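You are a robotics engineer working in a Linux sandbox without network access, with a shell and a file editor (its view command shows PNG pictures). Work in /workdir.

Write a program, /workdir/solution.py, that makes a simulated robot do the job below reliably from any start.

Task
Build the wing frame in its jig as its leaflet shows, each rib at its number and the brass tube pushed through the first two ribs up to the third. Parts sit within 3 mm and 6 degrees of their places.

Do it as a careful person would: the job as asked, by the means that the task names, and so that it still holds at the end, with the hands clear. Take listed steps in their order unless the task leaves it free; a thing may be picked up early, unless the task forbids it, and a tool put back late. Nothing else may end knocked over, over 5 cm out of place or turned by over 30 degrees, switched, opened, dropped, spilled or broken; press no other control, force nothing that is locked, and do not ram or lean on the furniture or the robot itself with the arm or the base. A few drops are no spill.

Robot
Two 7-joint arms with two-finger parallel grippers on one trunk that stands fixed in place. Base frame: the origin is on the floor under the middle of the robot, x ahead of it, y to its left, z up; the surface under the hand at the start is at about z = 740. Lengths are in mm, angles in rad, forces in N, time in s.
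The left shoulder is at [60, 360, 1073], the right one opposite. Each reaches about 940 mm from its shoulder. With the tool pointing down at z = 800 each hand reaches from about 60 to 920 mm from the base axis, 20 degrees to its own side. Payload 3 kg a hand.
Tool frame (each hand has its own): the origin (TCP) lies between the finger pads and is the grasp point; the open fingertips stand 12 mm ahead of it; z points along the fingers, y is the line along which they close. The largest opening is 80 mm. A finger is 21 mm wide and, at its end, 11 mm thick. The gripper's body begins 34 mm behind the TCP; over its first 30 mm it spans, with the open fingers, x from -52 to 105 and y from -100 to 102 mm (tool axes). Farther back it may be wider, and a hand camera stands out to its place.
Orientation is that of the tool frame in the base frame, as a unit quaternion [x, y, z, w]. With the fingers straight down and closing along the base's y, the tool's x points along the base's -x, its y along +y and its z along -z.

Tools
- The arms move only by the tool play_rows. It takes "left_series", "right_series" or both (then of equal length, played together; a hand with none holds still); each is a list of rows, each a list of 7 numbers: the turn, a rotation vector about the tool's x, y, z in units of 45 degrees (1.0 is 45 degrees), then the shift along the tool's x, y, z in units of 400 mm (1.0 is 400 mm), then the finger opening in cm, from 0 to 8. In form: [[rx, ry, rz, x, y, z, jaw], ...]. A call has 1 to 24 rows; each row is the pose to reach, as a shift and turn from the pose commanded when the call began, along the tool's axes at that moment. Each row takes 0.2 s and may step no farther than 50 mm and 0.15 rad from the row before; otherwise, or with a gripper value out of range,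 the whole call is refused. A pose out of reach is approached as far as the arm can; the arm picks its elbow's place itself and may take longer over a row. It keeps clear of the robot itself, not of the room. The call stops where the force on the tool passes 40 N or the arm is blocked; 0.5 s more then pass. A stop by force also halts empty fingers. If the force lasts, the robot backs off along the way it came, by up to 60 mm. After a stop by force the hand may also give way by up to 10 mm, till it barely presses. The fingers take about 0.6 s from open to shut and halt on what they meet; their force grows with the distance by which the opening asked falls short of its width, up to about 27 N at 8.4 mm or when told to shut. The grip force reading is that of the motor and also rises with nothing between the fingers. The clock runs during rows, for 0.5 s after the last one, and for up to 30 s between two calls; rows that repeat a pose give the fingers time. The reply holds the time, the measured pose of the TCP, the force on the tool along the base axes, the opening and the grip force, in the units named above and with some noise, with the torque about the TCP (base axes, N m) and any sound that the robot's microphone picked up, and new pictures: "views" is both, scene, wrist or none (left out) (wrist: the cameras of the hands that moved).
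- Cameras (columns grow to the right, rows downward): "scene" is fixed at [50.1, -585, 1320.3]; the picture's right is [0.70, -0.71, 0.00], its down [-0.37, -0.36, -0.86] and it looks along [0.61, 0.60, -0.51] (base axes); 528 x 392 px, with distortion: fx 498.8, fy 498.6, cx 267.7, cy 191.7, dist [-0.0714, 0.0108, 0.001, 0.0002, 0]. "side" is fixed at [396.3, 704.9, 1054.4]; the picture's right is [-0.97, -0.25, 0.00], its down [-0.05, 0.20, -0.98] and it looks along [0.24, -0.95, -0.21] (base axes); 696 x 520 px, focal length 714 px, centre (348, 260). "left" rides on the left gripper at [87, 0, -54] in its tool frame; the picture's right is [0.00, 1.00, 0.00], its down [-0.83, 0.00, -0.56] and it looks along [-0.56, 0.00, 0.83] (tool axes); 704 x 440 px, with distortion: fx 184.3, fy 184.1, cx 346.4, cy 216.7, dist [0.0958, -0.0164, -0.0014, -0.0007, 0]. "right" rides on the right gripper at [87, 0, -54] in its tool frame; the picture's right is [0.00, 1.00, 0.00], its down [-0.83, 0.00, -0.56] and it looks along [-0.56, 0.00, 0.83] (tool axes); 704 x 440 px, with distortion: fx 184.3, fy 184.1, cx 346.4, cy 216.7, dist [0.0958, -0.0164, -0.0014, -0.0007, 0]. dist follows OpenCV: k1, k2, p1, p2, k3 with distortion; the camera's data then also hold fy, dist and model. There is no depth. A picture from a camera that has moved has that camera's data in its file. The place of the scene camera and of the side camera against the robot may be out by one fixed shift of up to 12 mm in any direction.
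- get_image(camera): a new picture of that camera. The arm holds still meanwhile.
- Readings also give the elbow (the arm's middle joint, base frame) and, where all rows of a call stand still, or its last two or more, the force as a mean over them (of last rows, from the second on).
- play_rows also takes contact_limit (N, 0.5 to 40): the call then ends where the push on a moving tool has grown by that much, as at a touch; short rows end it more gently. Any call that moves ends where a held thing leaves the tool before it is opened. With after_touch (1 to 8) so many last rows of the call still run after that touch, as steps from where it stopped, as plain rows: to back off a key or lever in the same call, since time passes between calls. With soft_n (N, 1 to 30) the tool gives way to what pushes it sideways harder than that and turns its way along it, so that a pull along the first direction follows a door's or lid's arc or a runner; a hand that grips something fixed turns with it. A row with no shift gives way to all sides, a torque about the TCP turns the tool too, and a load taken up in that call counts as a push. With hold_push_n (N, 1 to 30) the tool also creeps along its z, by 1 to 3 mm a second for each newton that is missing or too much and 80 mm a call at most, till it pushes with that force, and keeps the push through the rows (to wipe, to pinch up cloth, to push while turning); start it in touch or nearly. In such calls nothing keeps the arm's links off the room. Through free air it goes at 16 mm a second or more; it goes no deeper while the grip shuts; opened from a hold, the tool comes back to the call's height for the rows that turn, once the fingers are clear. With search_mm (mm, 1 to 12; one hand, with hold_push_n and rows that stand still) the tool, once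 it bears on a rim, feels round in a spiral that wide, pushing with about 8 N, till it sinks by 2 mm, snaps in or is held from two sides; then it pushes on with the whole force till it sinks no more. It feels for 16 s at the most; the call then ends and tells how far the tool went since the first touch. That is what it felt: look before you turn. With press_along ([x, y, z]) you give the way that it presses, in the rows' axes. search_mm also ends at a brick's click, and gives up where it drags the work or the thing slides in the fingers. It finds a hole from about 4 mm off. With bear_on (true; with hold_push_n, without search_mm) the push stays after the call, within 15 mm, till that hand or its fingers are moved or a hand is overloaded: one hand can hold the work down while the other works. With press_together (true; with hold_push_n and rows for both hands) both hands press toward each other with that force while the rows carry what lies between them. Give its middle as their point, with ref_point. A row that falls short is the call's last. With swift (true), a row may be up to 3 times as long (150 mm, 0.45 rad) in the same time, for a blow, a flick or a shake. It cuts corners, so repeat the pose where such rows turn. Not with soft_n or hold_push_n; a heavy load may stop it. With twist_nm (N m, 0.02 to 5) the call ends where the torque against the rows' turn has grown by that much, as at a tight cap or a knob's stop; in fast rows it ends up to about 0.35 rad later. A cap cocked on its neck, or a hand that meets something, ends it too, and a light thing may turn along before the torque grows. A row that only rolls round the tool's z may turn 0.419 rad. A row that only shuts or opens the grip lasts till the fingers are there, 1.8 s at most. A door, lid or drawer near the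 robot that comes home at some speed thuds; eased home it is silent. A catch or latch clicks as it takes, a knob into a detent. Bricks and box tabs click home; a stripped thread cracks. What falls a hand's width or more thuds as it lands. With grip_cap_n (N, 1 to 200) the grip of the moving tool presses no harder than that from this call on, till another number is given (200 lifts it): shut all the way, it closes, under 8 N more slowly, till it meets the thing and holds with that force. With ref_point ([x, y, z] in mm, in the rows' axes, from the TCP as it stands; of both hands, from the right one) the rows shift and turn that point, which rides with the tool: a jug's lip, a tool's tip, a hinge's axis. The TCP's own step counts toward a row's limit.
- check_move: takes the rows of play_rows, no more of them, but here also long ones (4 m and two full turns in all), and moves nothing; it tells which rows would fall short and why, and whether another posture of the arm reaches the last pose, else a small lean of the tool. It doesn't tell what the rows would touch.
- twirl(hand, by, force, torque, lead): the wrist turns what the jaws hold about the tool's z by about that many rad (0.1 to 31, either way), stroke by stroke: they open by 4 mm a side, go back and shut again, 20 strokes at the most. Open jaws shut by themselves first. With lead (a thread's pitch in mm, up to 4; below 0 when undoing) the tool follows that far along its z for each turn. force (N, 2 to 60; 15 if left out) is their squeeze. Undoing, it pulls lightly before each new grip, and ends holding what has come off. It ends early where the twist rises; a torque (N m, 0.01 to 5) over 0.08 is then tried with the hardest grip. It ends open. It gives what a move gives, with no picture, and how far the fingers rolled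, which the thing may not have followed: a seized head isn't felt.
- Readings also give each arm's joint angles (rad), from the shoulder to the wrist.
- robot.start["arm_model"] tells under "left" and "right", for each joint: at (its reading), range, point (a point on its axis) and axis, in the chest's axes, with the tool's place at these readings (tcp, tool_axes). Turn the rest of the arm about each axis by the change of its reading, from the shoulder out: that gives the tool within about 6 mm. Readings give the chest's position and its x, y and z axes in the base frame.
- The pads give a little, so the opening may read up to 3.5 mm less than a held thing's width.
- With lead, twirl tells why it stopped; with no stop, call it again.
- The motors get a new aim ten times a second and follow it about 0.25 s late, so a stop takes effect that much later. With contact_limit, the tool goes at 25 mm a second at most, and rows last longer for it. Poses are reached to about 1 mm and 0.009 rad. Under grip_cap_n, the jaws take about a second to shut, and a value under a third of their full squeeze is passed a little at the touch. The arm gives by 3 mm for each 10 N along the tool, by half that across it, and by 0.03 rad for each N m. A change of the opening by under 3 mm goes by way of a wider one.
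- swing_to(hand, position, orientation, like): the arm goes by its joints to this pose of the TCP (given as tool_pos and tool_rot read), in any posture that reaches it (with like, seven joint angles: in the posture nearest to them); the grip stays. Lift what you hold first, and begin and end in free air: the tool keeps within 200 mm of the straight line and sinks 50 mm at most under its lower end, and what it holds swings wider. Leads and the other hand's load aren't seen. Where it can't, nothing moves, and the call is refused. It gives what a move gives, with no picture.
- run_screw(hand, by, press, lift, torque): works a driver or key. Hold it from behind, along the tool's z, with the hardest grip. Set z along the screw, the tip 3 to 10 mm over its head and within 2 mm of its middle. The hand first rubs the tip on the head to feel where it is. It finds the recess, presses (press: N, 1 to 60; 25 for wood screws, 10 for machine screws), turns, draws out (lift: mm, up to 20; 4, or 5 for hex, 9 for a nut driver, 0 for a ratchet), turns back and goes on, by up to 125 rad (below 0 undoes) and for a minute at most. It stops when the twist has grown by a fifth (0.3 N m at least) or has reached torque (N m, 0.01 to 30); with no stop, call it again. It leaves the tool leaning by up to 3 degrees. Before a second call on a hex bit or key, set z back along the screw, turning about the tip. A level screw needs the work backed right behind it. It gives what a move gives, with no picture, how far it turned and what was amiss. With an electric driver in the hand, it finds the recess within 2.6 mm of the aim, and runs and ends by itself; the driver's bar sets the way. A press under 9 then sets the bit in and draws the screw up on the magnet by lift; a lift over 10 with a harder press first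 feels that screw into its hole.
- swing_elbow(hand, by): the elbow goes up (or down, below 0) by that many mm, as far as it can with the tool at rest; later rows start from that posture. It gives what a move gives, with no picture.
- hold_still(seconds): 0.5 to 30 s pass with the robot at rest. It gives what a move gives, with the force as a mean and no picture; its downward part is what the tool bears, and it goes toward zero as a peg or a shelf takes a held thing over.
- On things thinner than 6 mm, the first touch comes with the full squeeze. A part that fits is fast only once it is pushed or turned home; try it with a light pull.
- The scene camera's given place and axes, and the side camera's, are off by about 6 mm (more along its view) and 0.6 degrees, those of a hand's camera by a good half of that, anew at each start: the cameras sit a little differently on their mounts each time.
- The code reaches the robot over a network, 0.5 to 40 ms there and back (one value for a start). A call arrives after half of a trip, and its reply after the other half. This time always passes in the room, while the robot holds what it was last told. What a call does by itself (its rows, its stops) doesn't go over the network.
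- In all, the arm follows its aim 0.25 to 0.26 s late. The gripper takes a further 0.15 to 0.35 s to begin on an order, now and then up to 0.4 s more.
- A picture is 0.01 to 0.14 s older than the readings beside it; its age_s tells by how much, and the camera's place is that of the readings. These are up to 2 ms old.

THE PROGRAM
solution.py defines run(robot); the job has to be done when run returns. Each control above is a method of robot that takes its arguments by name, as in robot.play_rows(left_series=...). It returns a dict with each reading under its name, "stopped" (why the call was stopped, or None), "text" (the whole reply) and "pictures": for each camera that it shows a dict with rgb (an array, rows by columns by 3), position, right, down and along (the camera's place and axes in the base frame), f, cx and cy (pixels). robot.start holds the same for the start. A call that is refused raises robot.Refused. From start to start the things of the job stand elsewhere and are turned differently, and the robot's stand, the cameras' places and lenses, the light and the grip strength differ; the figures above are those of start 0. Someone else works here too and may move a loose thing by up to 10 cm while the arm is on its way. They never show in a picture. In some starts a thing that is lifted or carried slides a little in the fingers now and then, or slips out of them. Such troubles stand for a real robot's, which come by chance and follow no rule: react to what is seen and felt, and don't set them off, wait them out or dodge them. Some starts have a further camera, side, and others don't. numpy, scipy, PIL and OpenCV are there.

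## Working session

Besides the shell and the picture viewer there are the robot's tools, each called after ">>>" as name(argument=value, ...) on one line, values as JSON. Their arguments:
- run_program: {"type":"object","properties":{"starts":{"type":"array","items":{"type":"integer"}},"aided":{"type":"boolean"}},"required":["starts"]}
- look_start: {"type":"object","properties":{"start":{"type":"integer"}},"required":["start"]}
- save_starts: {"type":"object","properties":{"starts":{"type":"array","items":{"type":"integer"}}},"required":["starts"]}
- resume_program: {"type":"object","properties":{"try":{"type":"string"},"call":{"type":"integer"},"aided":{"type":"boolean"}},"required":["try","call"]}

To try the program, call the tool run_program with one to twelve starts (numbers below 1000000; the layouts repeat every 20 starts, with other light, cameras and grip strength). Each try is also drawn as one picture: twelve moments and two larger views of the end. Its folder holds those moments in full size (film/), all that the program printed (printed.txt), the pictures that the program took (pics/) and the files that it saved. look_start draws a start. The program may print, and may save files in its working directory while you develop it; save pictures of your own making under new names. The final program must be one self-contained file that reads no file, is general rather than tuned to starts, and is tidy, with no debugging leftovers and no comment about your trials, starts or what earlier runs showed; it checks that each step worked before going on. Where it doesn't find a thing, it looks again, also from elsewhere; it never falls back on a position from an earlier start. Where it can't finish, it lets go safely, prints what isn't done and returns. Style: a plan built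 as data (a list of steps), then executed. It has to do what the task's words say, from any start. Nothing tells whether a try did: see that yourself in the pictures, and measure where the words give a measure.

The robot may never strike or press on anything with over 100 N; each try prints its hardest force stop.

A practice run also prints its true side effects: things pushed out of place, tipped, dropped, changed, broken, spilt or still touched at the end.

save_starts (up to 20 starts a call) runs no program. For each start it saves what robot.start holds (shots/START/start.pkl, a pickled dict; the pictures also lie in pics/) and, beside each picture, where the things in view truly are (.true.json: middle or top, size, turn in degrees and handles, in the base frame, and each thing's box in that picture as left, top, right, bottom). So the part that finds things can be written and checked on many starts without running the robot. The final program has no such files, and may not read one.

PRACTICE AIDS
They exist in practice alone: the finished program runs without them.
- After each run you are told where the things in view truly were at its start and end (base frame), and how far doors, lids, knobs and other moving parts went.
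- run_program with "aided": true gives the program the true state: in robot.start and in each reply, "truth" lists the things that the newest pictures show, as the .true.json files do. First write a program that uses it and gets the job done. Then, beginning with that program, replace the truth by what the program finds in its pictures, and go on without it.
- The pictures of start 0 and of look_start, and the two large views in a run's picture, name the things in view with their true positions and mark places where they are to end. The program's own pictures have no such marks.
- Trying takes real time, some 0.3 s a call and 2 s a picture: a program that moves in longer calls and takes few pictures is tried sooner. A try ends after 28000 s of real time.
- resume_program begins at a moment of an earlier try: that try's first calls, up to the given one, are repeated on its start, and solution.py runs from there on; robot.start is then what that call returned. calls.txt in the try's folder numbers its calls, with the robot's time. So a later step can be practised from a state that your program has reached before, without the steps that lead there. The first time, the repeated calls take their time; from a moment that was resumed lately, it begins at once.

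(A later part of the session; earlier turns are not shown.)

```bash
cd /workdir; cp -r src src_050; cat src/a_geometry.py src/b_models.py
```

```text
"""Builds the model wing frame in its jig, following the leaflet.

Every thing on the bench is modelled as convex pieces. The hand cameras find
the things by fitting those models to the edges in their pictures; the same
models give the clearances for each grip. Lengths are in mm, and angles in
degrees unless they are part of a rotation vector.
"""
import contextlib
import copy
import functools
import itertools
from dataclasses import dataclass, replace

import cv2
import numpy as np
from scipy.ndimage import gaussian_filter1d, map_coordinates
from scipy.optimize import linear_sum_assignment
from scipy.spatial import ConvexHull
from scipy.spatial.transform import Rotation


class Setback(Exception):
    """A step did not work out; it can be tried again after a new look."""


class OutOfReach(Setback):
    """An arm did not get all the way to its goal."""


# ---------------------------------------------------------------- geometry

def pose(shift=(0, 0, 0), **turns):
    """A 4 x 4 pose: the shift, then the named turns (x=, y=, z=) in order."""
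    result = np.eye(4)
    for axis, angle in turns.items():
        result[:3, :3] = result[:3, :3] @ cv2.Rodrigues(np.radians(angle) * np.eye(3)["xyz".index(axis)])[0]
    result[:3, 3] = shift
    return result


def twist(six):
    """The pose of a shift and a rotation vector."""
    result = pose(six[:3])
    result[:3, :3] = Rotation.from_rotvec(six[3:]).as_matrix()
    return result


def untwist(frame):
    return np.r_[frame[:3, 3], Rotation.from_matrix(frame[:3, :3]).as_rotvec()]


def inverse(frame):
    result = np.eye(4)
    result[:3, :3] = frame[:3, :3].T
    result[:3, 3] = -frame[:3, :3].T @ frame[:3, 3]
    return result


def apply(frame, points):
    return np.asarray(points, float) @ frame[:3, :3].T + frame[:3, 3]


def moved(frame, shift):
    """The pose shifted along the base axes."""
    return pose(shift) @ frame


def between(first, second, share):
    """The pose that lies this share of the way from the first to the second."""
    return first @ twist(untwist(inverse(first) @ second) * share)


def angle_between(first, second):
    return np.degrees(np.arccos(np.clip((np.sum(first[:3, :3] * second[:3, :3]) - 1) / 2, -1, 1)))


def heading(frame):
    return np.degrees(np.arctan2(frame[1, 0], frame[0, 0]))


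def unit(vectors):
    return vectors / np.maximum(np.linalg.norm(vectors, axis=-1, keepdims=True), 1e-9)


def box(xs, ys, zs):
    return np.array(list(itertools.product(xs, ys, zs)), float)


def prism(outline, ys):
    """An outline in x and z, drawn out along y."""
    return np.array([(x, y, z) for y in ys for x, z in outline], float)


def circle(radius, sides=16):
    angles = np.arange(sides) * 2 * np.pi / sides
    return radius * np.c_[np.cos(angles), np.sin(angles)]


class Shape:
    """Convex pieces, with points sampled along their edges."""

    def __init__(self, pieces, spacing=2.5):
        faces, samples = [], []
        for corners in pieces:
            planes = []
            for plane in ConvexHull(corners).equations:
                if not any(np.allclose(plane, known, atol=1e-5) for known in planes):
                    planes.append(plane)
            planes = np.array(planes)
            faces.append(planes)
            touching = np.abs(corners @ planes[:, :3].T + planes[:, 3]) < 1e-3
            for a, b in itertools.combinations(range(len(corners)), 2):
                shared = np.flatnonzero(touching[a] & touching[b])
                if len(shared) == 2:
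                    edge = corners[b] - corners[a]
                    length = np.linalg.norm(edge)
                    count = int(np.clip(length / spacing, min(3, np.ceil(length / 1.5)), 60))
                    samples += [np.vstack([corners[a] + edge * (i + 0.5) / count, edge / length,
                                           planes[shared, :3]]) for i in range(count)]
        samples = np.array(samples)
        self.points, self.tangents, self.normals = samples[:, 0], samples[:, 1], samples[:, 2:]
        self.planes = np.tile([0.0, 0, 0, -1], (len(faces), max(map(len, faces)), 1))
        for row, planes in zip(self.planes, faces):
            row[:len(planes)] = planes
        self.corners = np.vstack(pieces)
        self.low, self.high = self.corners.min(0), self.corners.max(0)
        self.middle = (self.low + self.high) / 2
        self.ends = np.array([(self.low[0], 0, 0), (self.high[0], 0, 0)])
        self.centres = np.array([(p.min(0) + p.max(0)) / 2 for p in pieces])
        self.radii = np.array([np.linalg.norm(np.ptp(p, axis=0)) / 2 for p in pieces])

    def hit(self, origin, rays):
        """How far each ray goes before it meets the shape (inf if it misses)."""
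        towards = self.centres - origin
        aside = np.sum(towards ** 2, 1) - (rays @ towards.T) ** 2
        ray, piece = np.nonzero(aside < self.radii ** 2)
        planes = self.planes[piece]
        rate = np.einsum("ijk,ik->ij", planes[..., :3], rays[ray]) + 1e-12
        crossing = -(planes[..., :3] @ origin + planes[..., 3]) / rate
        enter = np.where(rate < 0, crossing, -np.inf).max(1)
        leave = np.where(rate > 0, crossing, np.inf).min(1)
        met = (enter < leave) & (enter > 0)
        distance = np.full(len(rays), np.inf)
        np.minimum.at(distance, ray[met], enter[met])
        return distance

    def clearance(self, points, limit):
        """About how far the nearest of the points is outside the shape, up to the limit."""
        points = points[np.all((points > self.low - limit) & (points < self.high + limit), axis=1)]
        apart = np.linalg.norm(points[:, None] - self.centres, axis=2) - self.radii
        point, piece = np.nonzero(apart < limit)
        planes = self.planes[piece]
        heights = np.einsum("ijk,ik->ij", planes[..., :3], points[point]) + planes[..., 3]
        heights[~planes[..., :3].any(2)] = -np.inf
        return heights.max(1).min(initial=limit)


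def distance(first, first_pose, second, second_pose, limit):
    """About how far two shapes are apart, up to the limit; below 0 they overlap."""
    into = inverse(second_pose) @ first_pose
    corners = apply(into, first.corners)
    if np.any(corners.min(0) > second.high + limit) or np.any(corners.max(0) < second.low - limit):
        return limit
    return min(second.clearance(apply(into, first.points), limit),
               first.clearance(apply(inverse(into), second.points), limit))


# ---------------------------------------------------------------- the kit
#
# The jig's frame lies on its plan sheet: x runs from the leading to the
# trailing edge and y from the tip to the root. A part's frame has x along its
# length, from nose to tail or from tip to root, and y across it.

TABLE = 740.0
BOARD = 14.2
SEAT = 12.7
RIB_CRADLE = 7.9
SPAR_X = -33.5
CRADLE_YS = (138, 50, -82)
RIB_YS = 160.0 - 44.0 * np.arange(7)
STRIP_HALF = 147.0
STRIP_Y = 16.8
WEB_TOP = 13.8
TUBE_HOLE = (22.0, 0.0, 9.0)
TUBE_HALF = 50.0
SLOTS = 32.0 * np.arange(-3, 4)

# Colour mixes in which a thing stands out from its surroundings.
WOOD = (1.0, 0.0, -1.0)
DARK = (-0.3, -0.6, -0.1)
GREY = (0.4, -1.0, 0.2)
PAPER = (1.0, -0.9, 0.0)


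# How far a thing may be from where it is thought to be: mm along, then degrees about its axes.
STANDING = (10.0, 10.0, 0.005, 0.002, 0.002, 3.0)
LYING = (3.0, 3.0, 0.4, 0.05, 0.02, 2.0)
ON_SIDE = (3.0, 0.02, 3.0, 0.02, 2.0, 0.02)
ASLANT = (3.0, 3.0, 8.0, 0.3, 8.0, 3.0)
TUMBLED = (5.0, 5.0, 5.0, 12.0, 6.0, 6.0)
SLACK = {"fixture": STANDING, "tube": ASLANT}


@dataclass(eq=False)
class Thing:
    """home: a part's place in the jig. stop: the height of the post at a strip's root end.

    overhang: 1 for a rib that stands rootward of all the spar's cradles, -1 for one that stands tipward.
    """
    name: str
    kind: str
    shape: Shape
    colour: tuple
    home: np.ndarray = None
    bulk: Shape = None
    lines: np.ndarray = None
    stop: float = 0.0
    overhang: int = 0
    pose: np.ndarray = None
    last_pose: np.ndarray = None
    tumbled: bool = False

    def __post_init__(self):
        self.bulk = self.bulk or self.shape

    @property
    def middle(self):
        return apply(self.pose, self.bulk.middle)

    @property
    def slack(self):
        return SLACK.get(self.kind, TUMBLED if self.tumbled else LYING)

    @property
    def is_down(self):
        """Whether it is the tube or a rib, and lies flat on the table."""
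        return self.kind in ("tube", "rib") and self.middle[2] < TABLE + self.shape.high[1] + 2.5

    def both_ways(self):
        """Its pose, and that pose turned end for end."""
        return [self.pose, pose(self.middle, z=180) @ moved(self.pose, -self.middle)]

    def forget(self):
        if self.pose is not None:
            self.last_pose, self.pose = self.pose, None


def strip_line(root_x, sweep):
    """The place of a strip that moves by sweep along x from one rib to the next."""
    slope = sweep / 44.0
    return pose((root_x + slope * (STRIP_Y - RIB_YS[0]), STRIP_Y, SEAT), z=-np.degrees(np.arctan(slope)))


LEADING_LINE, SPAR_LINE, TRAILING_LINE = strip_line(-74.2, -2), strip_line(SPAR_X, 0), strip_line(71.35, 6)
# The heights of the stops at the strips' root ends.
LEADING_STOP, SPAR_STOP, TRAILING_STOP = 8.0, 19.9, 5.8


def cradle(place, half, top):
    """A post with a chamfered slot along its y."""
    outer = half + 3.4
    wall = np.array([(half, 0), (outer, 0), (outer, top), (half + 2, top), (half, top - 2.4)])
    pieces = [box((-outer, outer), (-3.5, 3.5), (-SEAT, 0))]
    pieces += [prism(wall * (side, 1), (-3.5, 3.5)) for side in (-1, 1)]
    return [apply(place, piece) for piece in pieces]


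def jig_model():
    posts = [box((-45.4, 14.3), (-152.4, -134.5), (0, SEAT))]
    for x, y in itertools.product((-49.5, 11.5), RIB_YS):
        posts += cradle(pose((x, y, SEAT), z=90), 2.44, RIB_CRADLE)
    for line, half, stop in ((LEADING_LINE, 4.47, LEADING_STOP), (SPAR_LINE, 4.47, SPAR_STOP),
                             (TRAILING_LINE, 8.45, TRAILING_STOP)):
        for y in CRADLE_YS:
            posts += cradle(line @ pose((0, (y - STRIP_Y) / line[1, 1], 0)), half, 5.9)
        x = apply(line, (0, 150.7, 0))[0]
        posts.append(box((x - 4.85, x + 4.85), (164.6, 170.4), (0, SEAT + stop)))
    pins = [box((x - 2.5, x + 2.5), (-146, -141), (SEAT, SEAT + 12)) for x in (-33.5, 2.5)]
    board = box((-96, 96), (-187, 187), (-BOARD, 0))
    printed = [[(x, y, 0), (1, 0, 0)] for k, y in enumerate(RIB_YS) for x in np.arange(-60 + 1.5 * k, 62 - 6.2 * k, 2)]
    printed += [[(x, y, 0), (0, 1, 0)] for x in (-29.5, -37.5) for y in np.arange(-130, 130, 3)]
    return Thing("jig", "fixture", Shape(posts), DARK, bulk=Shape(posts + pins + [board]), lines=np.array(printed))


def jig_rims():
    """The edges of the jig's board, which are of bare wood."""
    return [Shape([box(np.multiply(xs, side), np.multiply(ys, side), (-BOARD, 0))])
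            for xs, ys in (((91, 96), (-187, 187)), ((-96, 96), (182, 187))) for side in (-1, 1)]


def holder_model():
    pieces = [box((-110, 110), (-43, 43), (0, 5))]
    for y in (-32.5, 30):
        ys = (y - 4.5, y + 4.5)
        pieces.append(box((-106, 106), ys, (5, 12)))
        pieces += [box((x + 2.5 * side, x + 6 * side), ys, (12, 19)) for x in SLOTS for side in (-1, 1)]
    return Thing("rib holder", "fixture", Shape(pieces), GREY)


def rack_model():
    pieces = [box((-57.5, 61.5), (-125, 125), (0, 6))]
    pieces += [box((-57.5, 57.5), (y - 4, y + 4), (6, 18)) for y in (-114.5, -35.5, 35.5, 114.5)]
    pieces += [box((x - 1.5, x + 1.5), (y - 4, y + 4), (18, 23)) for x in (-54, -42) for y in (-35.5, 35.5)]
    return Thing("stick holder", "fixture", Shape(pieces), GREY)


def leaflet_model():
    """The leaning card; its frame lies under the middle of its lower edge."""
    card = prism([(0, 4), (150, 265), (152, 265), (2, 4)], (-210, 210))
    stand = prism([(-5, 0), (151, 265), (230, 265), (100, 0)], (-210, 210))
    return Thing("leaflet", "fixture", Shape([card]), PAPER, bulk=Shape([stand]))


def rib_model(k):
    nose, tail, notch = -35.7 + 2 * k, 96.0 - 6 * k, 4.45
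    front = [(nose + 1.2, 0), (nose, 1.2), (-notch, 0)]
    front += [(nose + (-notch - nose) * share, z) for share, z in ((0, 10), (0.25, 13.8), (0.6, 17.3), (1, 20.3))]
    rear = [(tail - 1.2, 0), (tail, 1.2), (notch, 0)]
    rear += [(notch + (tail - notch) * share, z) for share, z in ((0, 20.1), (0.27, 18.6), (0.6, 13.4), (1, 5))]
    pieces = [prism(front, (-2, 2)), prism(rear, (-2, 2)), box((-notch - 1, notch + 1), (-2, 2), (6.15, WEB_TOP))]
    home = pose((SPAR_X - 0.3, RIB_YS[k], SEAT))
    overhang = int(RIB_YS[k] > max(CRADLE_YS)) - int(RIB_YS[k] < min(CRADLE_YS))
    return Thing(f"rib {k + 1}", "rib", Shape(pieces), WOOD, home=home, overhang=overhang)


def strip_model(name, section, line, stop):
    corners = apply(pose(z=-90), prism(section, (-STRIP_HALF, STRIP_HALF)))
    return Thing(name, "strip", Shape([corners]), WOOD, home=line @ pose(z=90), stop=stop)


def block_model():
    profile = [(0.02, 0), (0, 3.4), (0, 10.1), (0.14, 18), (0.31, 19.7), (0.51, 18.4), (1, 2.8), (1, 0)]
    sections = [(15, -51.4, 51.7, 1), (-3.1, -47.3, 48.5, 0.95), (-13.5, -36.7, 37.5, 0.7), (-15.1, -29.9, 29.8, 0.59)]
    corners = [(nose + (tail - nose) * share, y, z * scale) for y, nose, tail, scale in sections for share, z in profile]
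    return Thing("tip block", "block", Shape([np.array(corners)]), WOOD, home=pose((-12.8, -145.4, SEAT)))


def tube_model():
    corners = np.vstack([prism(circle(4), (2 - TUBE_HALF, TUBE_HALF - 2)), prism(circle(3), (-TUBE_HALF, TUBE_HALF))])
    home = pose((SPAR_X, RIB_YS[2] + 2 + TUBE_HALF, SEAT)) @ pose(TUBE_HOLE, z=90)
    return Thing("tube", "tube", Shape([apply(pose(z=-90), corners)]), WOOD, home=home)


def kit():
    spar = [(-3.2, 0), (-4, 0.8), (-4, 5.2), (-3.2, 6), (3.2, 6), (4, 5.2), (4, 0.8), (3.2, 0)]
    leading = [(-3, 0), (4, 0), (4, 10), (0, 8.7), (-3, 6.8), (-4, 3.5), (-4, 1.2)]
    trailing = [(-8, 0), (8, 0), (8, 1.9), (-8, 5.5)]
    things = [jig_model(), holder_model(), rack_model(), leaflet_model(),
              strip_model("trailing edge", trailing, TRAILING_LINE, TRAILING_STOP),
              strip_model("leading edge", leading, LEADING_LINE, LEADING_STOP),
              strip_model("lower spar", spar, SPAR_LINE, SPAR_STOP),
              strip_model("upper spar", spar, moved(SPAR_LINE, (0, 0, WEB_TOP)), SPAR_STOP - WEB_TOP),
              *map(rib_model, range(7)), block_model(), tube_model()]
    return {thing.name: thing for thing in things}


@functools.lru_cache(maxsize=None)
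def gripper_shape(opening):
    """Fingers, body, camera and wrist in the tool's frame, for a whole-numbered opening."""
    pieces = [box((-half, half), side * (opening / 2 + np.array([0, thick])), zs) for side in (-1, 1)
              for half, thick, zs in ((10.9, 11.9, (-3.7, 12)), (12.1, 22.7, (-20, -3.7)), (12.1, 29, (-34, -20)))]
    pieces.append(box((-34, 34), (-101, 101), (-105, -33)))
    pieces.append(box((-52, 87), (-24, 24), (-105, -44)))
    pieces.append(prism(circle(20, 8) + (87, -54), (-22, 22)))
    pieces.append(box((-52, 52), (-52, 52), (-230, -105)))
    return Shape(pieces, spacing=6.0)


# The outlines, in y and z, of a finger's two parts as the camera sees them.
PAD = ((0, 10), (14, 10), (16, -9), (0, -9))
SHANK = ((5, -6), (17, -4), (28, -22), (28, -40), (12, -40), (12, -22))


def fingers_as_seen(opening, outline):
    return [np.array([(x, side * (opening / 2 + y), z) for x in (-11, 11) for y, z in outline]) for side in (-1, 1)]
```

```bash
cd /workdir; cat src/c_vision.py
```

```text
# ---------------------------------------------------------------- vision

class View:
    """One picture of a hand's camera."""

    def __init__(self, hand, picture):
        self.hand, self.tool, self.gap = hand, hand.tool, hand.gap
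        self.rgb = np.asarray(picture["rgb"], np.float32)
        self.focal = np.array([picture["f"], picture.get("fy", picture["f"])])
        self.centre = np.array([picture["cx"], picture["cy"]])
        self.dist = picture.get("dist", np.zeros(5))
        self.given = pose(picture["position"])
        self.given[:3, :3] = np.transpose([picture["right"], picture["down"], picture["along"]])
        self.clear = np.zeros(self.rgb.shape[:2], np.uint8)
        self.clear[6:-66, 6:-6] = 1
        for piece in fingers_as_seen(self.gap, PAD) + fingers_as_seen(self.gap, SHANK):
            blank_out(self.clear, self.project(apply(self.tool, piece)), 1 if self.gap < 40 else 12)

    @property
    def frame(self):
        return self.given @ self.hand.mount_error

    def project(self, points):
        """The pixels of base-frame points; those out of the lens's range land far outside."""
        local = apply(inverse(self.frame), points)
        x, y = np.moveaxis(local[..., :2] / np.maximum(local[..., 2:], 1e-3), -1, 0)
        k1, k2, p1, p2, k3 = self.dist
        x, y = np.clip(x, -5, 5), np.clip(y, -5, 5)
        r2 = np.minimum(x * x + y * y, 4.5)
        gain = 1 + r2 * (k1 + r2 * (k2 + r2 * k3))
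        bent = (x * gain + 2 * p1 * x * y + p2 * (r2 + 2 * x * x), y * gain + p1 * (r2 + 2 * y * y) + 2 * p2 * x * y)
        return np.stack(bent, -1) * self.focal + self.centre

    def usable(self, pixels):
        """Whether the pixels lie in the picture, clear of the gripper."""
        return sample(self.clear, pixels, order=0) > 0

    def masked(self, border, outlines):
        """This view with all blanked out that lies beyond the border or within the outlines, given as base-frame points."""
        view, inside = copy.copy(self), np.zeros_like(self.clear)
        rim = np.linspace(border, np.roll(border, -1, 0), 20, axis=1).reshape(-1, 3)
        cv2.fillPoly(inside, [np.int32(self.project(rim))], 1)
        view.clear = self.clear * cv2.erode(inside, np.ones((9, 9)))
        for points in outlines:
            blank_out(view.clear, self.project(points), 3)
        return view

    def classes(self):
        """How much each pixel looks like wood, dark plastic, paper and the mat; the grey fingers give the white."""
        beside = np.ones_like(self.clear)
        for piece in fingers_as_seen(self.gap, SHANK):
            blank_out(beside, self.project(apply(self.tool, piece)), 1)
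        white = np.median(self.rgb[cv2.dilate(beside, np.ones((21, 21))) == 0], axis=0) / 0.93
        rgb = cv2.GaussianBlur(self.rgb, (0, 0), 0.6) / white
        red, green, blue = np.moveaxis(rgb, -1, 0)
        level = rgb.mean(2)
        wood = ramp((red - blue) / (0.4 * level + 0.6), 0.09, 0.22) * ramp(red - green, -0.08, -0.02)
        mat = ramp((green - red) / (level + 0.05), 0.1, 0.22)
        plain, light = np.clip(1 - wood - mat, 0, 1), ramp(level, 0.45, 0.65)
        return np.dstack([wood, plain * (1 - light), plain * light, mat]).astype(np.float32)


def blank_out(image, pixels, border):
    outline = cv2.convexHull(np.int32(pixels.round()))
    cv2.fillConvexPoly(image, outline, 0)
    cv2.polylines(image, [outline], True, 0, border)


def ramp(values, low, high):
    return np.clip((values - low) / (high - low), 0, 1)


def sample(image, pixels, order=1):
    return map_coordinates(image, [pixels[..., 1], pixels[..., 0]], order=order)


def overhead(views, mix, points):
    """The mix of classes that the views show on a level grid of points, the steep and near views counting most."""
    total, weights = 0.0, 1e-12
    for view in views:
        pixels = view.project(points).astype(np.float32)
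        sight = view.frame[:3, 3] - points
        weight = sight[..., 2] ** 4 / np.sum(sight ** 2, -1) ** 3
        weight *= cv2.remap(view.clear, pixels, None, cv2.INTER_NEAREST)
        total += weight * cv2.remap(view.classes[..., :len(mix)] @ np.float32(mix), pixels, None, cv2.INTER_LINEAR)
        weights += weight
    return total / weights


def level_grid(xs, ys, z):
    return np.stack(np.broadcast_arrays(xs[None], ys[:, None], z), -1)


def outside(points, region):
    """How far each point lies outside the outline of the region's points, as seen from above."""
    lines = ConvexHull(region[:, :2]).equations
    return (points[..., :2] @ lines[:, :2].T + lines[:, 2]).max(-1)


def find_mat(views):
    """The corners of the green mat that covers the bench, as far as it is near."""
    grid = level_grid(np.arange(350, 1000, 4), np.arange(-600, 600, 4), TABLE)
    green = cv2.morphologyEx(np.uint8(overhead(views, (0, 0, 0, 1), grid) > 0.5), cv2.MORPH_OPEN, np.ones((4, 4)))
    patches = cv2.connectedComponents(green)[1]
    points = grid[patches == 1 + np.argmax(np.bincount(patches.ravel())[1:])]
    return points[ConvexHull(points[:, :2]).vertices]


def stencil(corners, cell):
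    """Points and weights that add up to 1 on a footprint and 0 around it; the ends count as much as the middle."""
    low, high = corners[:, :2].min(0), corners[:, :2].max(0)
    axes = [np.arange(a - 5 * cell, b + 5 * cell, cell / 2) for a, b in zip(low, high)]
    points = np.stack(np.meshgrid(*axes), -1).reshape(-1, 2)
    out = outside(points, corners)
    long = np.argmax(high - low)
    along = points[:, long] - (low + high)[long] / 2
    beyond = np.abs(along) - (high - low)[long] / 2
    abreast = (points[:, 1 - long] > low[1 - long]) & (points[:, 1 - long] < high[1 - long])
    inside, ring = out < 0, (out > 1.5 * cell) & (out < 4.5 * cell)
    weights = (inside / inside.sum() - (ring & (beyond < 0)) / np.sum(ring & (beyond < 0))) / 3
    for end in (along < 0, along > 0):
        within, past = inside & end & (beyond > -4 * cell), ring & end & abreast & (beyond > 0)
        weights += (within / within.sum() - past / past.sum()) / 3
    return points[weights != 0], weights[weights != 0]


def search(views, corners, mix, centre, span, yaws, cell=1.5, taken=()):
    """The best place (score, pose) for a footprint within the span of the centre, whose z is the height to look at.

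    The outlines in taken belong to other things and are blanked out.
    """
    points, weights = stencil(corners, cell)
    radius = int(np.linalg.norm(points, axis=1).max() / cell) + 2
    counts = np.ceil(np.broadcast_to(span, 2) / cell).astype(int)
    xs, ys = (middle + cell * np.arange(-count - radius, count + radius + 1) for middle, count in zip(centre, counts))
    grid = level_grid(xs, ys, centre[2])
    seen = overhead(views, mix, grid).astype(np.float32)
    for other in taken:
        blank_out(seen, (other[:, :2] - (xs[0], ys[0])) / cell, 2)
    best = (-np.inf, None)
    for yaw in yaws:
        cells = np.int32((points @ pose(z=yaw)[:2, :2].T / cell).round()) + radius
        kernel = np.zeros((2 * radius + 1,) * 2, np.float32)
        np.add.at(kernel, (cells[:, 1], cells[:, 0]), weights)
        _, score, _, (column, row) = cv2.minMaxLoc(cv2.matchTemplate(seen, kernel, cv2.TM_CCORR))
        if score > best[0]:
            best = (score, pose(grid[row + radius, column + radius], z=yaw))
    return best


def outline_samples(view, thing, others):
    """The thing's edges that stand out against the background: points and directions across them, in its frame."""
    shape, eye = thing.shape, apply(inverse(thing.pose), view.frame[:3, 3])
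    sight = shape.points - eye
    facing = np.einsum("ijk,ik->ij", shape.normals, unit(sight))
    rim = (facing[:, 0] * facing[:, 1] < 0) & view.usable(view.project(apply(thing.pose, shape.points)))
    points, sight = shape.points[rim], sight[rim]
    across = unit(np.cross(shape.tangents[rim], sight))
    across *= np.sign(np.einsum("ik,ijk->i", across, shape.normals[rim]))[:, None]
    depth = np.linalg.norm(sight, axis=1)
    pixel = across * depth[:, None] / (1.2 * view.focal[0])
    free = np.isfinite(shape.hit(eye, unit(sight - 1.2 * pixel)))
    for steps in (0.3, 2.5):
        free &= np.isinf(shape.hit(eye, unit(sight + steps * pixel)))
    free &= shape.hit(eye, unit(sight - 0.05 * pixel)) > depth - 1.5
    points, across, tangents, pixel, depth = (a[free] for a in (points, across, shape.tangents[rim], pixel, depth))
    free = np.ones(len(points), bool)
    for other in others:
        into = inverse(other.pose) @ thing.pose
        for steps in (-2, 2.5):
            met = other.bulk.hit(apply(into, eye), unit(points + steps * pixel - eye) @ into[:3, :3].T)
            free &= np.isinf(met) if other.colour == thing.colour and steps > 0 else met > depth - 1.5
    return points[free], across[free], tangents[free]


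def printed_samples(view, thing, others):
    """The points of the thing's printed lines that nothing covers."""
    points, tangents = thing.lines[:, 0], thing.lines[:, 1]
    across = np.cross(tangents, (0, 0, 1))
    free = view.usable(view.project(apply(thing.pose, points)))
    for other in (thing, *others):
        into = inverse(other.pose) @ thing.pose
        eye = apply(inverse(other.pose), view.frame[:3, 3])
        for side in (-2.5, 2.5):
            sight = apply(into, points[free] + side * across[free]) - eye
            free[free] = other.bulk.hit(eye, unit(sight)) > np.linalg.norm(sight, axis=1) - 1
    return points[free], across[free], tangents[free]


def find_edges(view, thing, samples, reach, printed):
    """Looks across each sample for the picture's edge or line, as far as reach pixels.

    Gives the points that were in sight, the pixels found, the directions across them, and which were found.
    """
    points, across, tangents = samples
    pixels, ahead, aside = (view.project(apply(thing.pose, points + 0.1 * step)) for step in (0, tangents, across))
    normals = unit(ahead - pixels) @ [[0, 1], [-1, 0]]
    normals *= np.sign(np.sum((aside - pixels) * normals, 1))[:, None]
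    seen = view.usable(pixels + 2.5 * normals) & view.usable(pixels - 2.5 * normals)
    points, pixels, normals = points[seen], pixels[seen], normals[seen]
    offsets = np.arange(-reach - 5, reach + 5.1, 0.25)
    profiles = sample(view.rgb @ np.float32(thing.colour), pixels[:, None] + normals[:, None] * offsets[:, None])
    if printed:
        strength, least = -gaussian_filter1d(profiles, 6, order=2) * 36, 1.5
    else:
        strength, least = -gaussian_filter1d(profiles, 3.5, order=1) * 4, 3.5
    peaks = np.zeros_like(strength)
    inner = strength[:, 1:-1]
    peaks[:, 1:-1] = inner * ((inner >= strength[:, :-2]) & (inner > strength[:, 2:]))
    best = np.argmax(peaks * (np.abs(offsets) <= reach) * (1 - 0.5 * np.abs(offsets) / reach), 1).clip(1, len(offsets) - 2)
    before, peak, after = (strength[np.arange(len(best)), best + k] for k in (-1, 0, 1))
    offset = offsets[best] + 0.125 * (before - after) / np.minimum(before - 2 * peak + after, -1e-6)
    return points, pixels + normals * offset[:, None], normals, (peak > least) & (np.abs(offset) <= reach)


def fit(views, thing, spread, others=(), reaches=(6, 3, 2), calibrate=False):
    """Moves the thing's pose till its edges lie on the pictures'; gives the share of them that then do.

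    spread: how far the pose may be off, in mm along and degrees about the thing's axes. With calibrate,
    the views are of one hand and the error of its camera's mount is found as well.
    """
    start, swell = thing.pose, 0.0
    firmness = 1 / np.r_[spread[:3], np.radians(spread[3:]), 0.15, np.r_[5, 5, 5, 0.01, 0.01, 0.01][:6 * calibrate]]
    share = 0.0
    for reach in reaches:
        found = [(view, False, *find_edges(view, thing, outline_samples(view, thing, others), reach, False))
                 for view in views]
        if thing.lines is not None:
            found += [(view, True, *find_edges(view, thing, printed_samples(view, thing, others), reach, True))
                      for view in views]
        for _ in range(4):
            slopes, misses, hits = [], [], []
            for view, printed, points, pixels, normals, good in found:
                placed = apply(thing.pose, points)
                now = view.project(placed)
                slope = np.stack([np.sum((view.project(placed + step) - now) * normals, 1) for step in 0.01 * np.eye(3)], 1) / 0.01
                own, lens = slope @ thing.pose[:3, :3], slope @ view.frame[:3, :3]
                columns = [own, np.cross(points, own), np.full((len(points), 1), 1.0 - printed)]
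                if calibrate:
                    columns += [-lens, -np.cross(apply(inverse(view.frame), placed), lens)]
                slopes.append(np.hstack(columns))
                misses.append(np.sum((pixels - now) * normals, 1) - swell * (not printed))
                hits.append(good)
            slopes, misses, hits = map(np.concatenate, (slopes, misses, hits))
            weights = hits / (1 + (misses / (reach / 4)) ** 2)
            off = np.r_[untwist(inverse(start) @ thing.pose), swell, untwist(views[0].hand.mount_error)[:6 * calibrate]]
            step = np.linalg.solve(slopes.T * weights @ slopes + np.diag(firmness ** 2),
                                   slopes.T @ (weights * misses) - firmness ** 2 * off)
            thing.pose = thing.pose @ twist(step[:6])
            swell += step[6]
            if calibrate:
                views[0].hand.mount_error = views[0].hand.mount_error @ twist(step[7:])
        share = np.sum(hits & (np.abs(misses) < 1.0)) / (len(misses) + 5)
    return share
```

```bash
cd /workdir; cat src/e_bench.py
```

```text
# ---------------------------------------------------------------- the bench

RACK_PLACES = {"trailing edge": 48, "leading edge": 21, "lower spar": -2, "upper spar": -25}
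JIG_VIEWS = (((-20, 0, 165), 0, -20), ((-120, 0, 95), 0, 20), ((-70, -50, 120), 40, 0),
             ((-20, -100, 110), 80, 10), ((-20, 100, 110), -80, 10))


def overlooks(place):
    """Poses from which a hand's camera sees the place, the nearest first."""
    return [camera_pose(place + (-back, aside, up), yaw, lean)
            for back, up, lean in ((30, 170, -15), (90, 150, 0), (150, 150, 10))
            for aside, yaw in ((70, -20), (-70, 20), (0, 0))]


class Bench:
    """The two hands, and what is known of the things before them."""

    def __init__(self, robot):
        self.things = kit()
        self.jig, self.holder, self.rack, self.leaflet = (
            self.things[name] for name in ("jig", "rib holder", "stick holder", "leaflet"))
        self.hands = [Hand(robot, "right"), Hand(robot, "left")]
        # The parts that are in the jig, with their poses in its frame.
        self.built = {}
        self.tried = []
        self.mat = None
        self.calibrated = False
        self.shifts = itertools.cycle((0, 35, -25, 70))

    def known(self, *but):
        return [thing for thing in self.things.values() if thing.pose is not None and thing not in but]

    def other(self, hand):
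        return self.hands[hand is self.hands[0]]

    def home(self, part):
        return self.jig.pose @ part.home

    def has_tried(self, tool):
        """Whether fingers have set to work at about this pose before."""
        steps = [untwist(inverse(tool) @ earlier) for earlier in self.tried]
        return any(np.linalg.norm(step[:3]) < 5 and np.linalg.norm(step[3:]) < 0.05 for step in steps)

    # ---- room to move

    def fits(self, shape, place, margin, *but):
        """Whether the shape, put there, keeps this far from the table and the things."""
        if apply(place, shape.corners)[:, 2].min() < TABLE + min(margin, 0.8):
            return False
        return all(distance(shape, place, thing.bulk, thing.pose, margin) >= margin for thing in self.known(*but))

    def is_free(self, hand, tool, opening, margin=6.0):
        """Whether the hand, with what it holds, can stand at this pose in free air."""
        gripper, other = gripper_shape(round(opening)), self.other(hand)
        return (hand.spare_reach(tool) > -3 and self.fits(gripper, tool, margin, hand.load)
                and (not other.load or distance(gripper, tool, gripper_shape(round(other.gap)), other.tool, 8) >= 8)
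                and (not hand.load or self.fits(hand.load.shape, tool @ hand.hold, margin, hand.load)))

    def park(self, hand):
        if np.abs(hand.aim - hand.rest).max() > 20:
            self.travel(hand, hand.rest, alone=False)
            note("parked", hand.joints)
            hand.unwind()

    def travel(self, hand, goal, jaw=None, alone=True):
        """Takes the hand to the goal by a clear way; to be alone, it waits for the other one, if empty, to make room."""
        if alone and not self.other(hand).load:
            self.park(self.other(hand))
        opening = hand.gap if jaw is None else max(jaw, hand.gap)
        near = np.linalg.norm((goal - hand.aim)[:3, 3]) < 150
        for height, back in ((0, 0), (835, 0), (890, 0), (950, 0), (950, 70), (1000, 150))[1 - near:]:
            ups = [moved(tool, (0, 0, max(0, height - tool[2, 3]))) for tool in (hand.aim, goal)]
            over = [moved(tool, (-back, 0, 0)) for tool in ups]
            if all(self.is_free(hand, tool, opening, 4.0) for tool in hand.path(*over, 20, ease=False)):
                if height:
                    hand.go(ups[0], over[0])
                return hand.go(over[1], ups[1], goal, jaw=jaw)
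        raise Setback(f"no clear way for the {hand.side} hand")

    # ---- looking

    def look_from(self, hand, tools, enough=99):
        """Pictures from those of the poses that the hand can take."""
        views = []
        for tool in tools:
            if len(views) < enough and not hand.load and hand.spare_reach(tool) > 0 and self.is_free(hand, tool, WIDE):
                with contextlib.suppress(OutOfReach):
                    self.travel(hand, tool, WIDE)
                views.append(hand.look())
        return views

    def place(self, thing, where):
        """Sets a thing's pose; the parts that are built move with the jig."""
        thing.pose = where
        for part, place in self.built.items() if thing is self.jig else ():
            part.pose = where @ place

    def build_in(self, part, place):
        self.built[part], part.pose = place, self.jig.pose @ place

    def fit(self, views, thing, spread=LYING, reaches=(6, 3, 2), calibrate=False):
        """Refines a thing's pose; gives the share of its edges that the pictures confirm."""
        note("fit?", thing.name, thing.pose)
        share = fit(views, thing, spread, self.known(thing), reaches, calibrate) if views else 0.0
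        self.place(thing, thing.pose)
        note("fit", thing.name, len(views), share, thing.pose)
        return share

    def spot(self, views, thing, places, span, turns, level=0.0, mix=(1, 0, 0), cell=1.5):
        """Searches round each of the places for the thing's footprint, and moves the thing to the best."""
        taken = [apply(other.pose, other.shape.corners) for other in self.known(thing)
                 if other.kind != "fixture" and thing.kind != "fixture"]
        found = []
        for place in places:
            lying = moved(place, -place[:3, 3])
            score, best = search(views, apply(pose(z=-heading(place)) @ lying, thing.bulk.corners), mix,
                                 place[:3, 3] + (0, 0, level), span, heading(place) + np.asarray(turns), cell, taken)
            found.append((score, moved(best, (0, 0, -level)) @ pose(z=-heading(place)) @ lying))
        score, best = max(found, key=lambda item: item[0])
        self.place(thing, best)
        note("spot", thing.name, score, thing.pose)
        return score

    def best_fit(self, views, thing, starts, spread=LYING, reaches=(8, 4, 2), favoured=None, leeway=2000):
        """Fits the thing from each of the poses and keeps the best.

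        A fit that is turned from the favoured pose counts for less; by leeway degrees it would count for nothing.
        """
        results = []
        for start in starts:
            self.place(thing, start)
            share = self.fit(views, thing, spread, reaches)
            results.append((share - (0 if favoured is None else angle_between(favoured, thing.pose) / leeway), share, thing.pose))
        _, share, best = max(results, key=lambda item: item[0])
        self.place(thing, best)
        return share

    def fit_loose(self, views, part, starts):
        """Fits a loose part. The tube may have slipped lengthwise; what is down on the table must lie level."""
        if part.kind == "tube":
            starts = [start @ pose((along, 0, 0)) for start in starts for along in (0, -6, 6)]
        share = self.best_fit(views, part, starts, part.slack, (6, 3, 2))
        if part.is_down:
            roll, spread = (90 * np.sign(part.pose[2, 1]), ON_SIDE) if part.kind == "rib" else (0, LYING)
            flat = pose((*part.pose[:2, 3], TABLE + part.shape.high[1]), z=heading(part.pose), x=roll)
            share = self.best_fit(views, part, [flat], spread, (4, 2))
        return share

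    def survey(self):
        """Looks over the whole bench, each time from other places, and finds every thing anew."""
        shift = next(self.shifts)
        views = []
        for hand in self.hands:
            views += self.look_from(hand, [camera_pose((680 - shift, y * hand.sign + shift, 1000), -90 * hand.sign, -22)
                                           for y in (285, 165, 45)])
        for thing in self.things.values():
            thing.forget()
        if not self.calibrated:
            self.find_fixtures(views, 0.0)
            self.calibrate(views)
        self.find_fixtures(views, 0.4)
        self.mat = np.maximum(find_mat(views), (0, self.jig.pose[1, 3] - 240, 0))
        loose = [part for part in self.things.values() if part.kind != "fixture" and part not in self.built]
        self.find_ribs(views, [part for part in loose if part.kind == "rib"])
        for part in loose:
            self.find_part(views, part)
        for fixture in (self.rack, self.holder):
            self.fit(views, fixture, STANDING)
        for part in loose:
            if part.pose is None:
                self.hunt(views, part)

    def find_fixtures(self, views, least_share):
        score = self.spot(views, self.jig, [pose((650, -50, TABLE + BOARD))], (200, 300), range(-90, 90, 2), 0, (0, 0.5, 1), 3)
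        if self.best_fit(views, self.jig, self.jig.both_ways(), STANDING, (10, 6, 3)) < least_share or score < 0.25:
            raise Setback("the jig was not found")
        behind = pose(apply(self.jig.pose, (180, 0, -BOARD)))
        self.spot(views, self.rack, [behind], 120, range(-30, 31, 2), 4, (0.5, 1, 0), 2)
        self.fit(views, self.rack, STANDING)
        self.spot(views, self.holder, [pose((620, 150, TABLE))], (170, 230), range(-90, 90, 2), 5, (0.5, 1, 0), 2)
        self.fit(views, self.holder, STANDING)
        foot = box((0, 12), (-210, 210), (0, 1))
        self.leaflet.pose = search(views, foot, (0.3, 0, 1), apply(self.rack.pose, (80, 90, 0)), (100, 130), range(-15, 16), 2)[1]
        self.fit(views, self.leaflet, STANDING, (12, 8, 4, 2))

    def calibrate(self, overview):
        """Finds how each hand's camera sits on its mount, from pictures of the jig."""
        for hand in self.hands[::-1]:
            middle = self.jig.pose @ pose((0, 20 + 80 * hand.sign, 0))
            overview = overview + self.look_from(hand, [middle @ camera_pose(*view) for view in JIG_VIEWS])
        for hand, spread in zip(self.hands, (STANDING, (0.003,) * 6)):
            views = [view for view in overview if view.hand is hand]
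            if self.fit(views, self.jig, spread, (24, 16, 16, 12, 10, 8, 6, 6, 3, 2), calibrate=True) < 0.7:
                raise Setback("the pictures of the jig do not agree")
            note("mount", hand.side, hand.mount_error)
        self.calibrated = True

    def find_ribs(self, views, ribs):
        """Tells by their lengths which rib stands in which slot of the holder."""
        if not ribs:
            return
        views = views + self.look_from(self.hands[1], [
            self.holder.pose @ camera_pose((x, 10, 170), 0, -15) for x in (-70, 0, 60)])
        self.fit(views, self.holder, STANDING)
        choices = []
        for turn in (0, 180):
            slots = [self.holder.pose @ pose(z=turn) @ pose((x, -15.5, 12), z=90) for x in SLOTS]
            scores = np.array([[search(views, rib.shape.corners, (1, 0, 0), slot[:3, 3] + (0, 0, 4), 3, [heading(slot)])[0]
                                for slot in slots] for rib in ribs])
            pairs = linear_sum_assignment(scores, maximize=True)
            note("ribs", turn, pairs[1], scores[pairs])
            choices.append((scores[pairs].sum(), [slots[k] for k in pairs[1]]))
        for rib, slot in zip(ribs, max(choices, key=lambda choice: choice[0])[1]):
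            rib.pose = slot

    def find_part(self, views, part):
        """Looks for a part where it is kept and where it was last; its pose stays unknown if it is at neither."""
        if part.tumbled:
            part.pose = None
            return
        if part.kind == "strip":
            place = self.rack.pose @ pose((RACK_PLACES[part.name], 0, 18), z=90)
            self.spot(views, part, [place], (8, 15), np.arange(-3, 3.1, 0.5), 3)
        elif part.kind == "rib":
            self.spot(views, part, [part.pose], 3, [0], 4)
        elif part.kind == "block":
            self.spot(views, part, [pose((700, 50, z)) for z in (TABLE, TABLE + BOARD)], (220, 330), range(0, 360, 4), 4)
        else:
            places = [self.rack.pose @ pose((-48, 0, z), z=90) for z in (4, 13, 22)]
            self.spot(views, part, places, (70, 120), range(-90, 90, 3))
        starts = part.both_ways() if part.kind == "block" else [part.pose]
        if part.last_pose is not None:
            starts.append(part.last_pose)
        share = self.fit_loose(views, part, starts)
        note("found", part.name, share, part.pose)
        if share < 0.6:
            part.pose = None

    def look_round(self, place):
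        """Close pictures of a place from several sides."""
        hand = max(self.hands, key=lambda hand: hand.spare_reach(camera_pose(place)))
        ring = [camera_pose((place[0] + x, place[1] + y, 905), yaw, lean) for x, y, yaw, lean in (
            (-80, 0, 0, -5), (-15, -80, 30, -15), (0, 0, 0, -20), (-15, 80, -30, -15), (70, 0, -90 * hand.sign, -20))]
        return self.look_from(hand, ring + overlooks(place), 5)

    def sightings(self, views, part, centre, span, dismissed):
        """The poses, one for each way up and each height, in which the part best matches wood that nothing explains."""
        outlines = [apply(thing.pose, thing.shape.points) for thing in self.known(part, self.jig, self.holder, self.rack)]
        outlines += [apply(self.jig.pose, rim.points) for rim in jig_rims()] + dismissed
        views = [view.masked(self.mat, outlines) for view in views]
        found = []
        for roll, level in itertools.product((0,) if part.kind == "tube" else (0, 90, 180, 270), range(4, 60, 12)):
            lying = pose(x=roll) @ pose(-part.shape.middle)
            score, place = search(views, apply(lying, part.shape.corners), (1, 0, 0), (*centre[:2], TABLE + level), span,
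                                  range(0, 360, 2 if part.kind == "strip" else 4), 2.0)
            found.append((score, place @ lying))
        found.sort(key=lambda item: -item[0])
        note("sightings", [item[0] for item in found[:4]], found[0][1])
        return [place for _, place in found]

    def hunt(self, views, part):
        """Looks for a part that has strayed. It may lie any way up, on the mat or across other things."""
        centre = self.jig.middle if part.last_pose is None else apply(part.last_pose, part.shape.middle)
        part.tumbled, dismissed = True, []
        views = views + self.look_round(centre)
        for span in (120, 300, 300):
            rough = self.sightings(views, part, centre, span, dismissed)[0]
            middle = apply(rough, part.shape.middle)
            near = self.look_round(middle) if np.hypot(*(middle - centre)[:2]) > 30 else []
            starts = [] if part.last_pose is None else [part.last_pose]
            for part.pose in self.sightings(near + views, part, middle, 40, dismissed)[:8]:
                starts += part.both_ways()
            dump(self, part, views, near, rough)
            share = self.best_fit(near + views, part, starts, part.slack, (10, 6, 3, 2), part.last_pose)
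            note("hunted", part.name, share, part.middle, part.pose)
            if share > 0.6:
                self.fit_loose(near + views, part, [part.pose])
                return
            part.pose = None
            dismissed.append(apply(rough, part.shape.points))
```

```bash
cd /workdir; ls pics | head -60; ls dev | tr '\n' ' '; ls runs/001* | head; ls runs/001*/pics | head -40
```

```text
jig10.png
jig6.png
jig7.png
jig8.png
jig9.png
layouts.png
leaf0.png
leaf1.png
leaf2.png
leaf3.png
leaf4.png
leaf5.png
o.png
s0_left.png
s0_right.png
s0_scene.png
s0_side.png
s2.png
sheet.png
V.pkl ba.py ba2.py base.py build.sh e1.py e2.py e3.py e4.py e5.py e6.py e7.py e8.py e9.py ed.py final.py fitdims.py geo.py h2.py hook.py hviews.pkl ik.py jigviews.pkl layouts.py log.sh mc.py notes.py off.py ortho.py rect.py sh.py sheet.py survey_hook.py t1.py t10.py t11.py t12.py t13.py t14.py t15.py t16.py t17.py t18.py t19.py t2.py t20.py t21.py t22.py t23.py t24.py t25.py t26.py t27.py t28.py t29.py t3.py t30.py t31.py t32.py t33.py t34.py t35.py t36.py t37.py t38.py t39.py t4.py t40.py t5.py t50.py t51.py t52.py t53.py t54.py t55.py t6.py t60.py t61.py t62.py t63.py t64.py t7.py t70.py t71.py t72.py t73.py t74.py t75.py t76.py t77.py t78.py t79.py t8.py t9.py x1.py x2.py x3.py x4.py x5.py x6.py x7.py x8.py ls: cannot access 'runs/001*': No such file or directory
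ls: cannot access 'runs/001*/pics': No such file or directory
```

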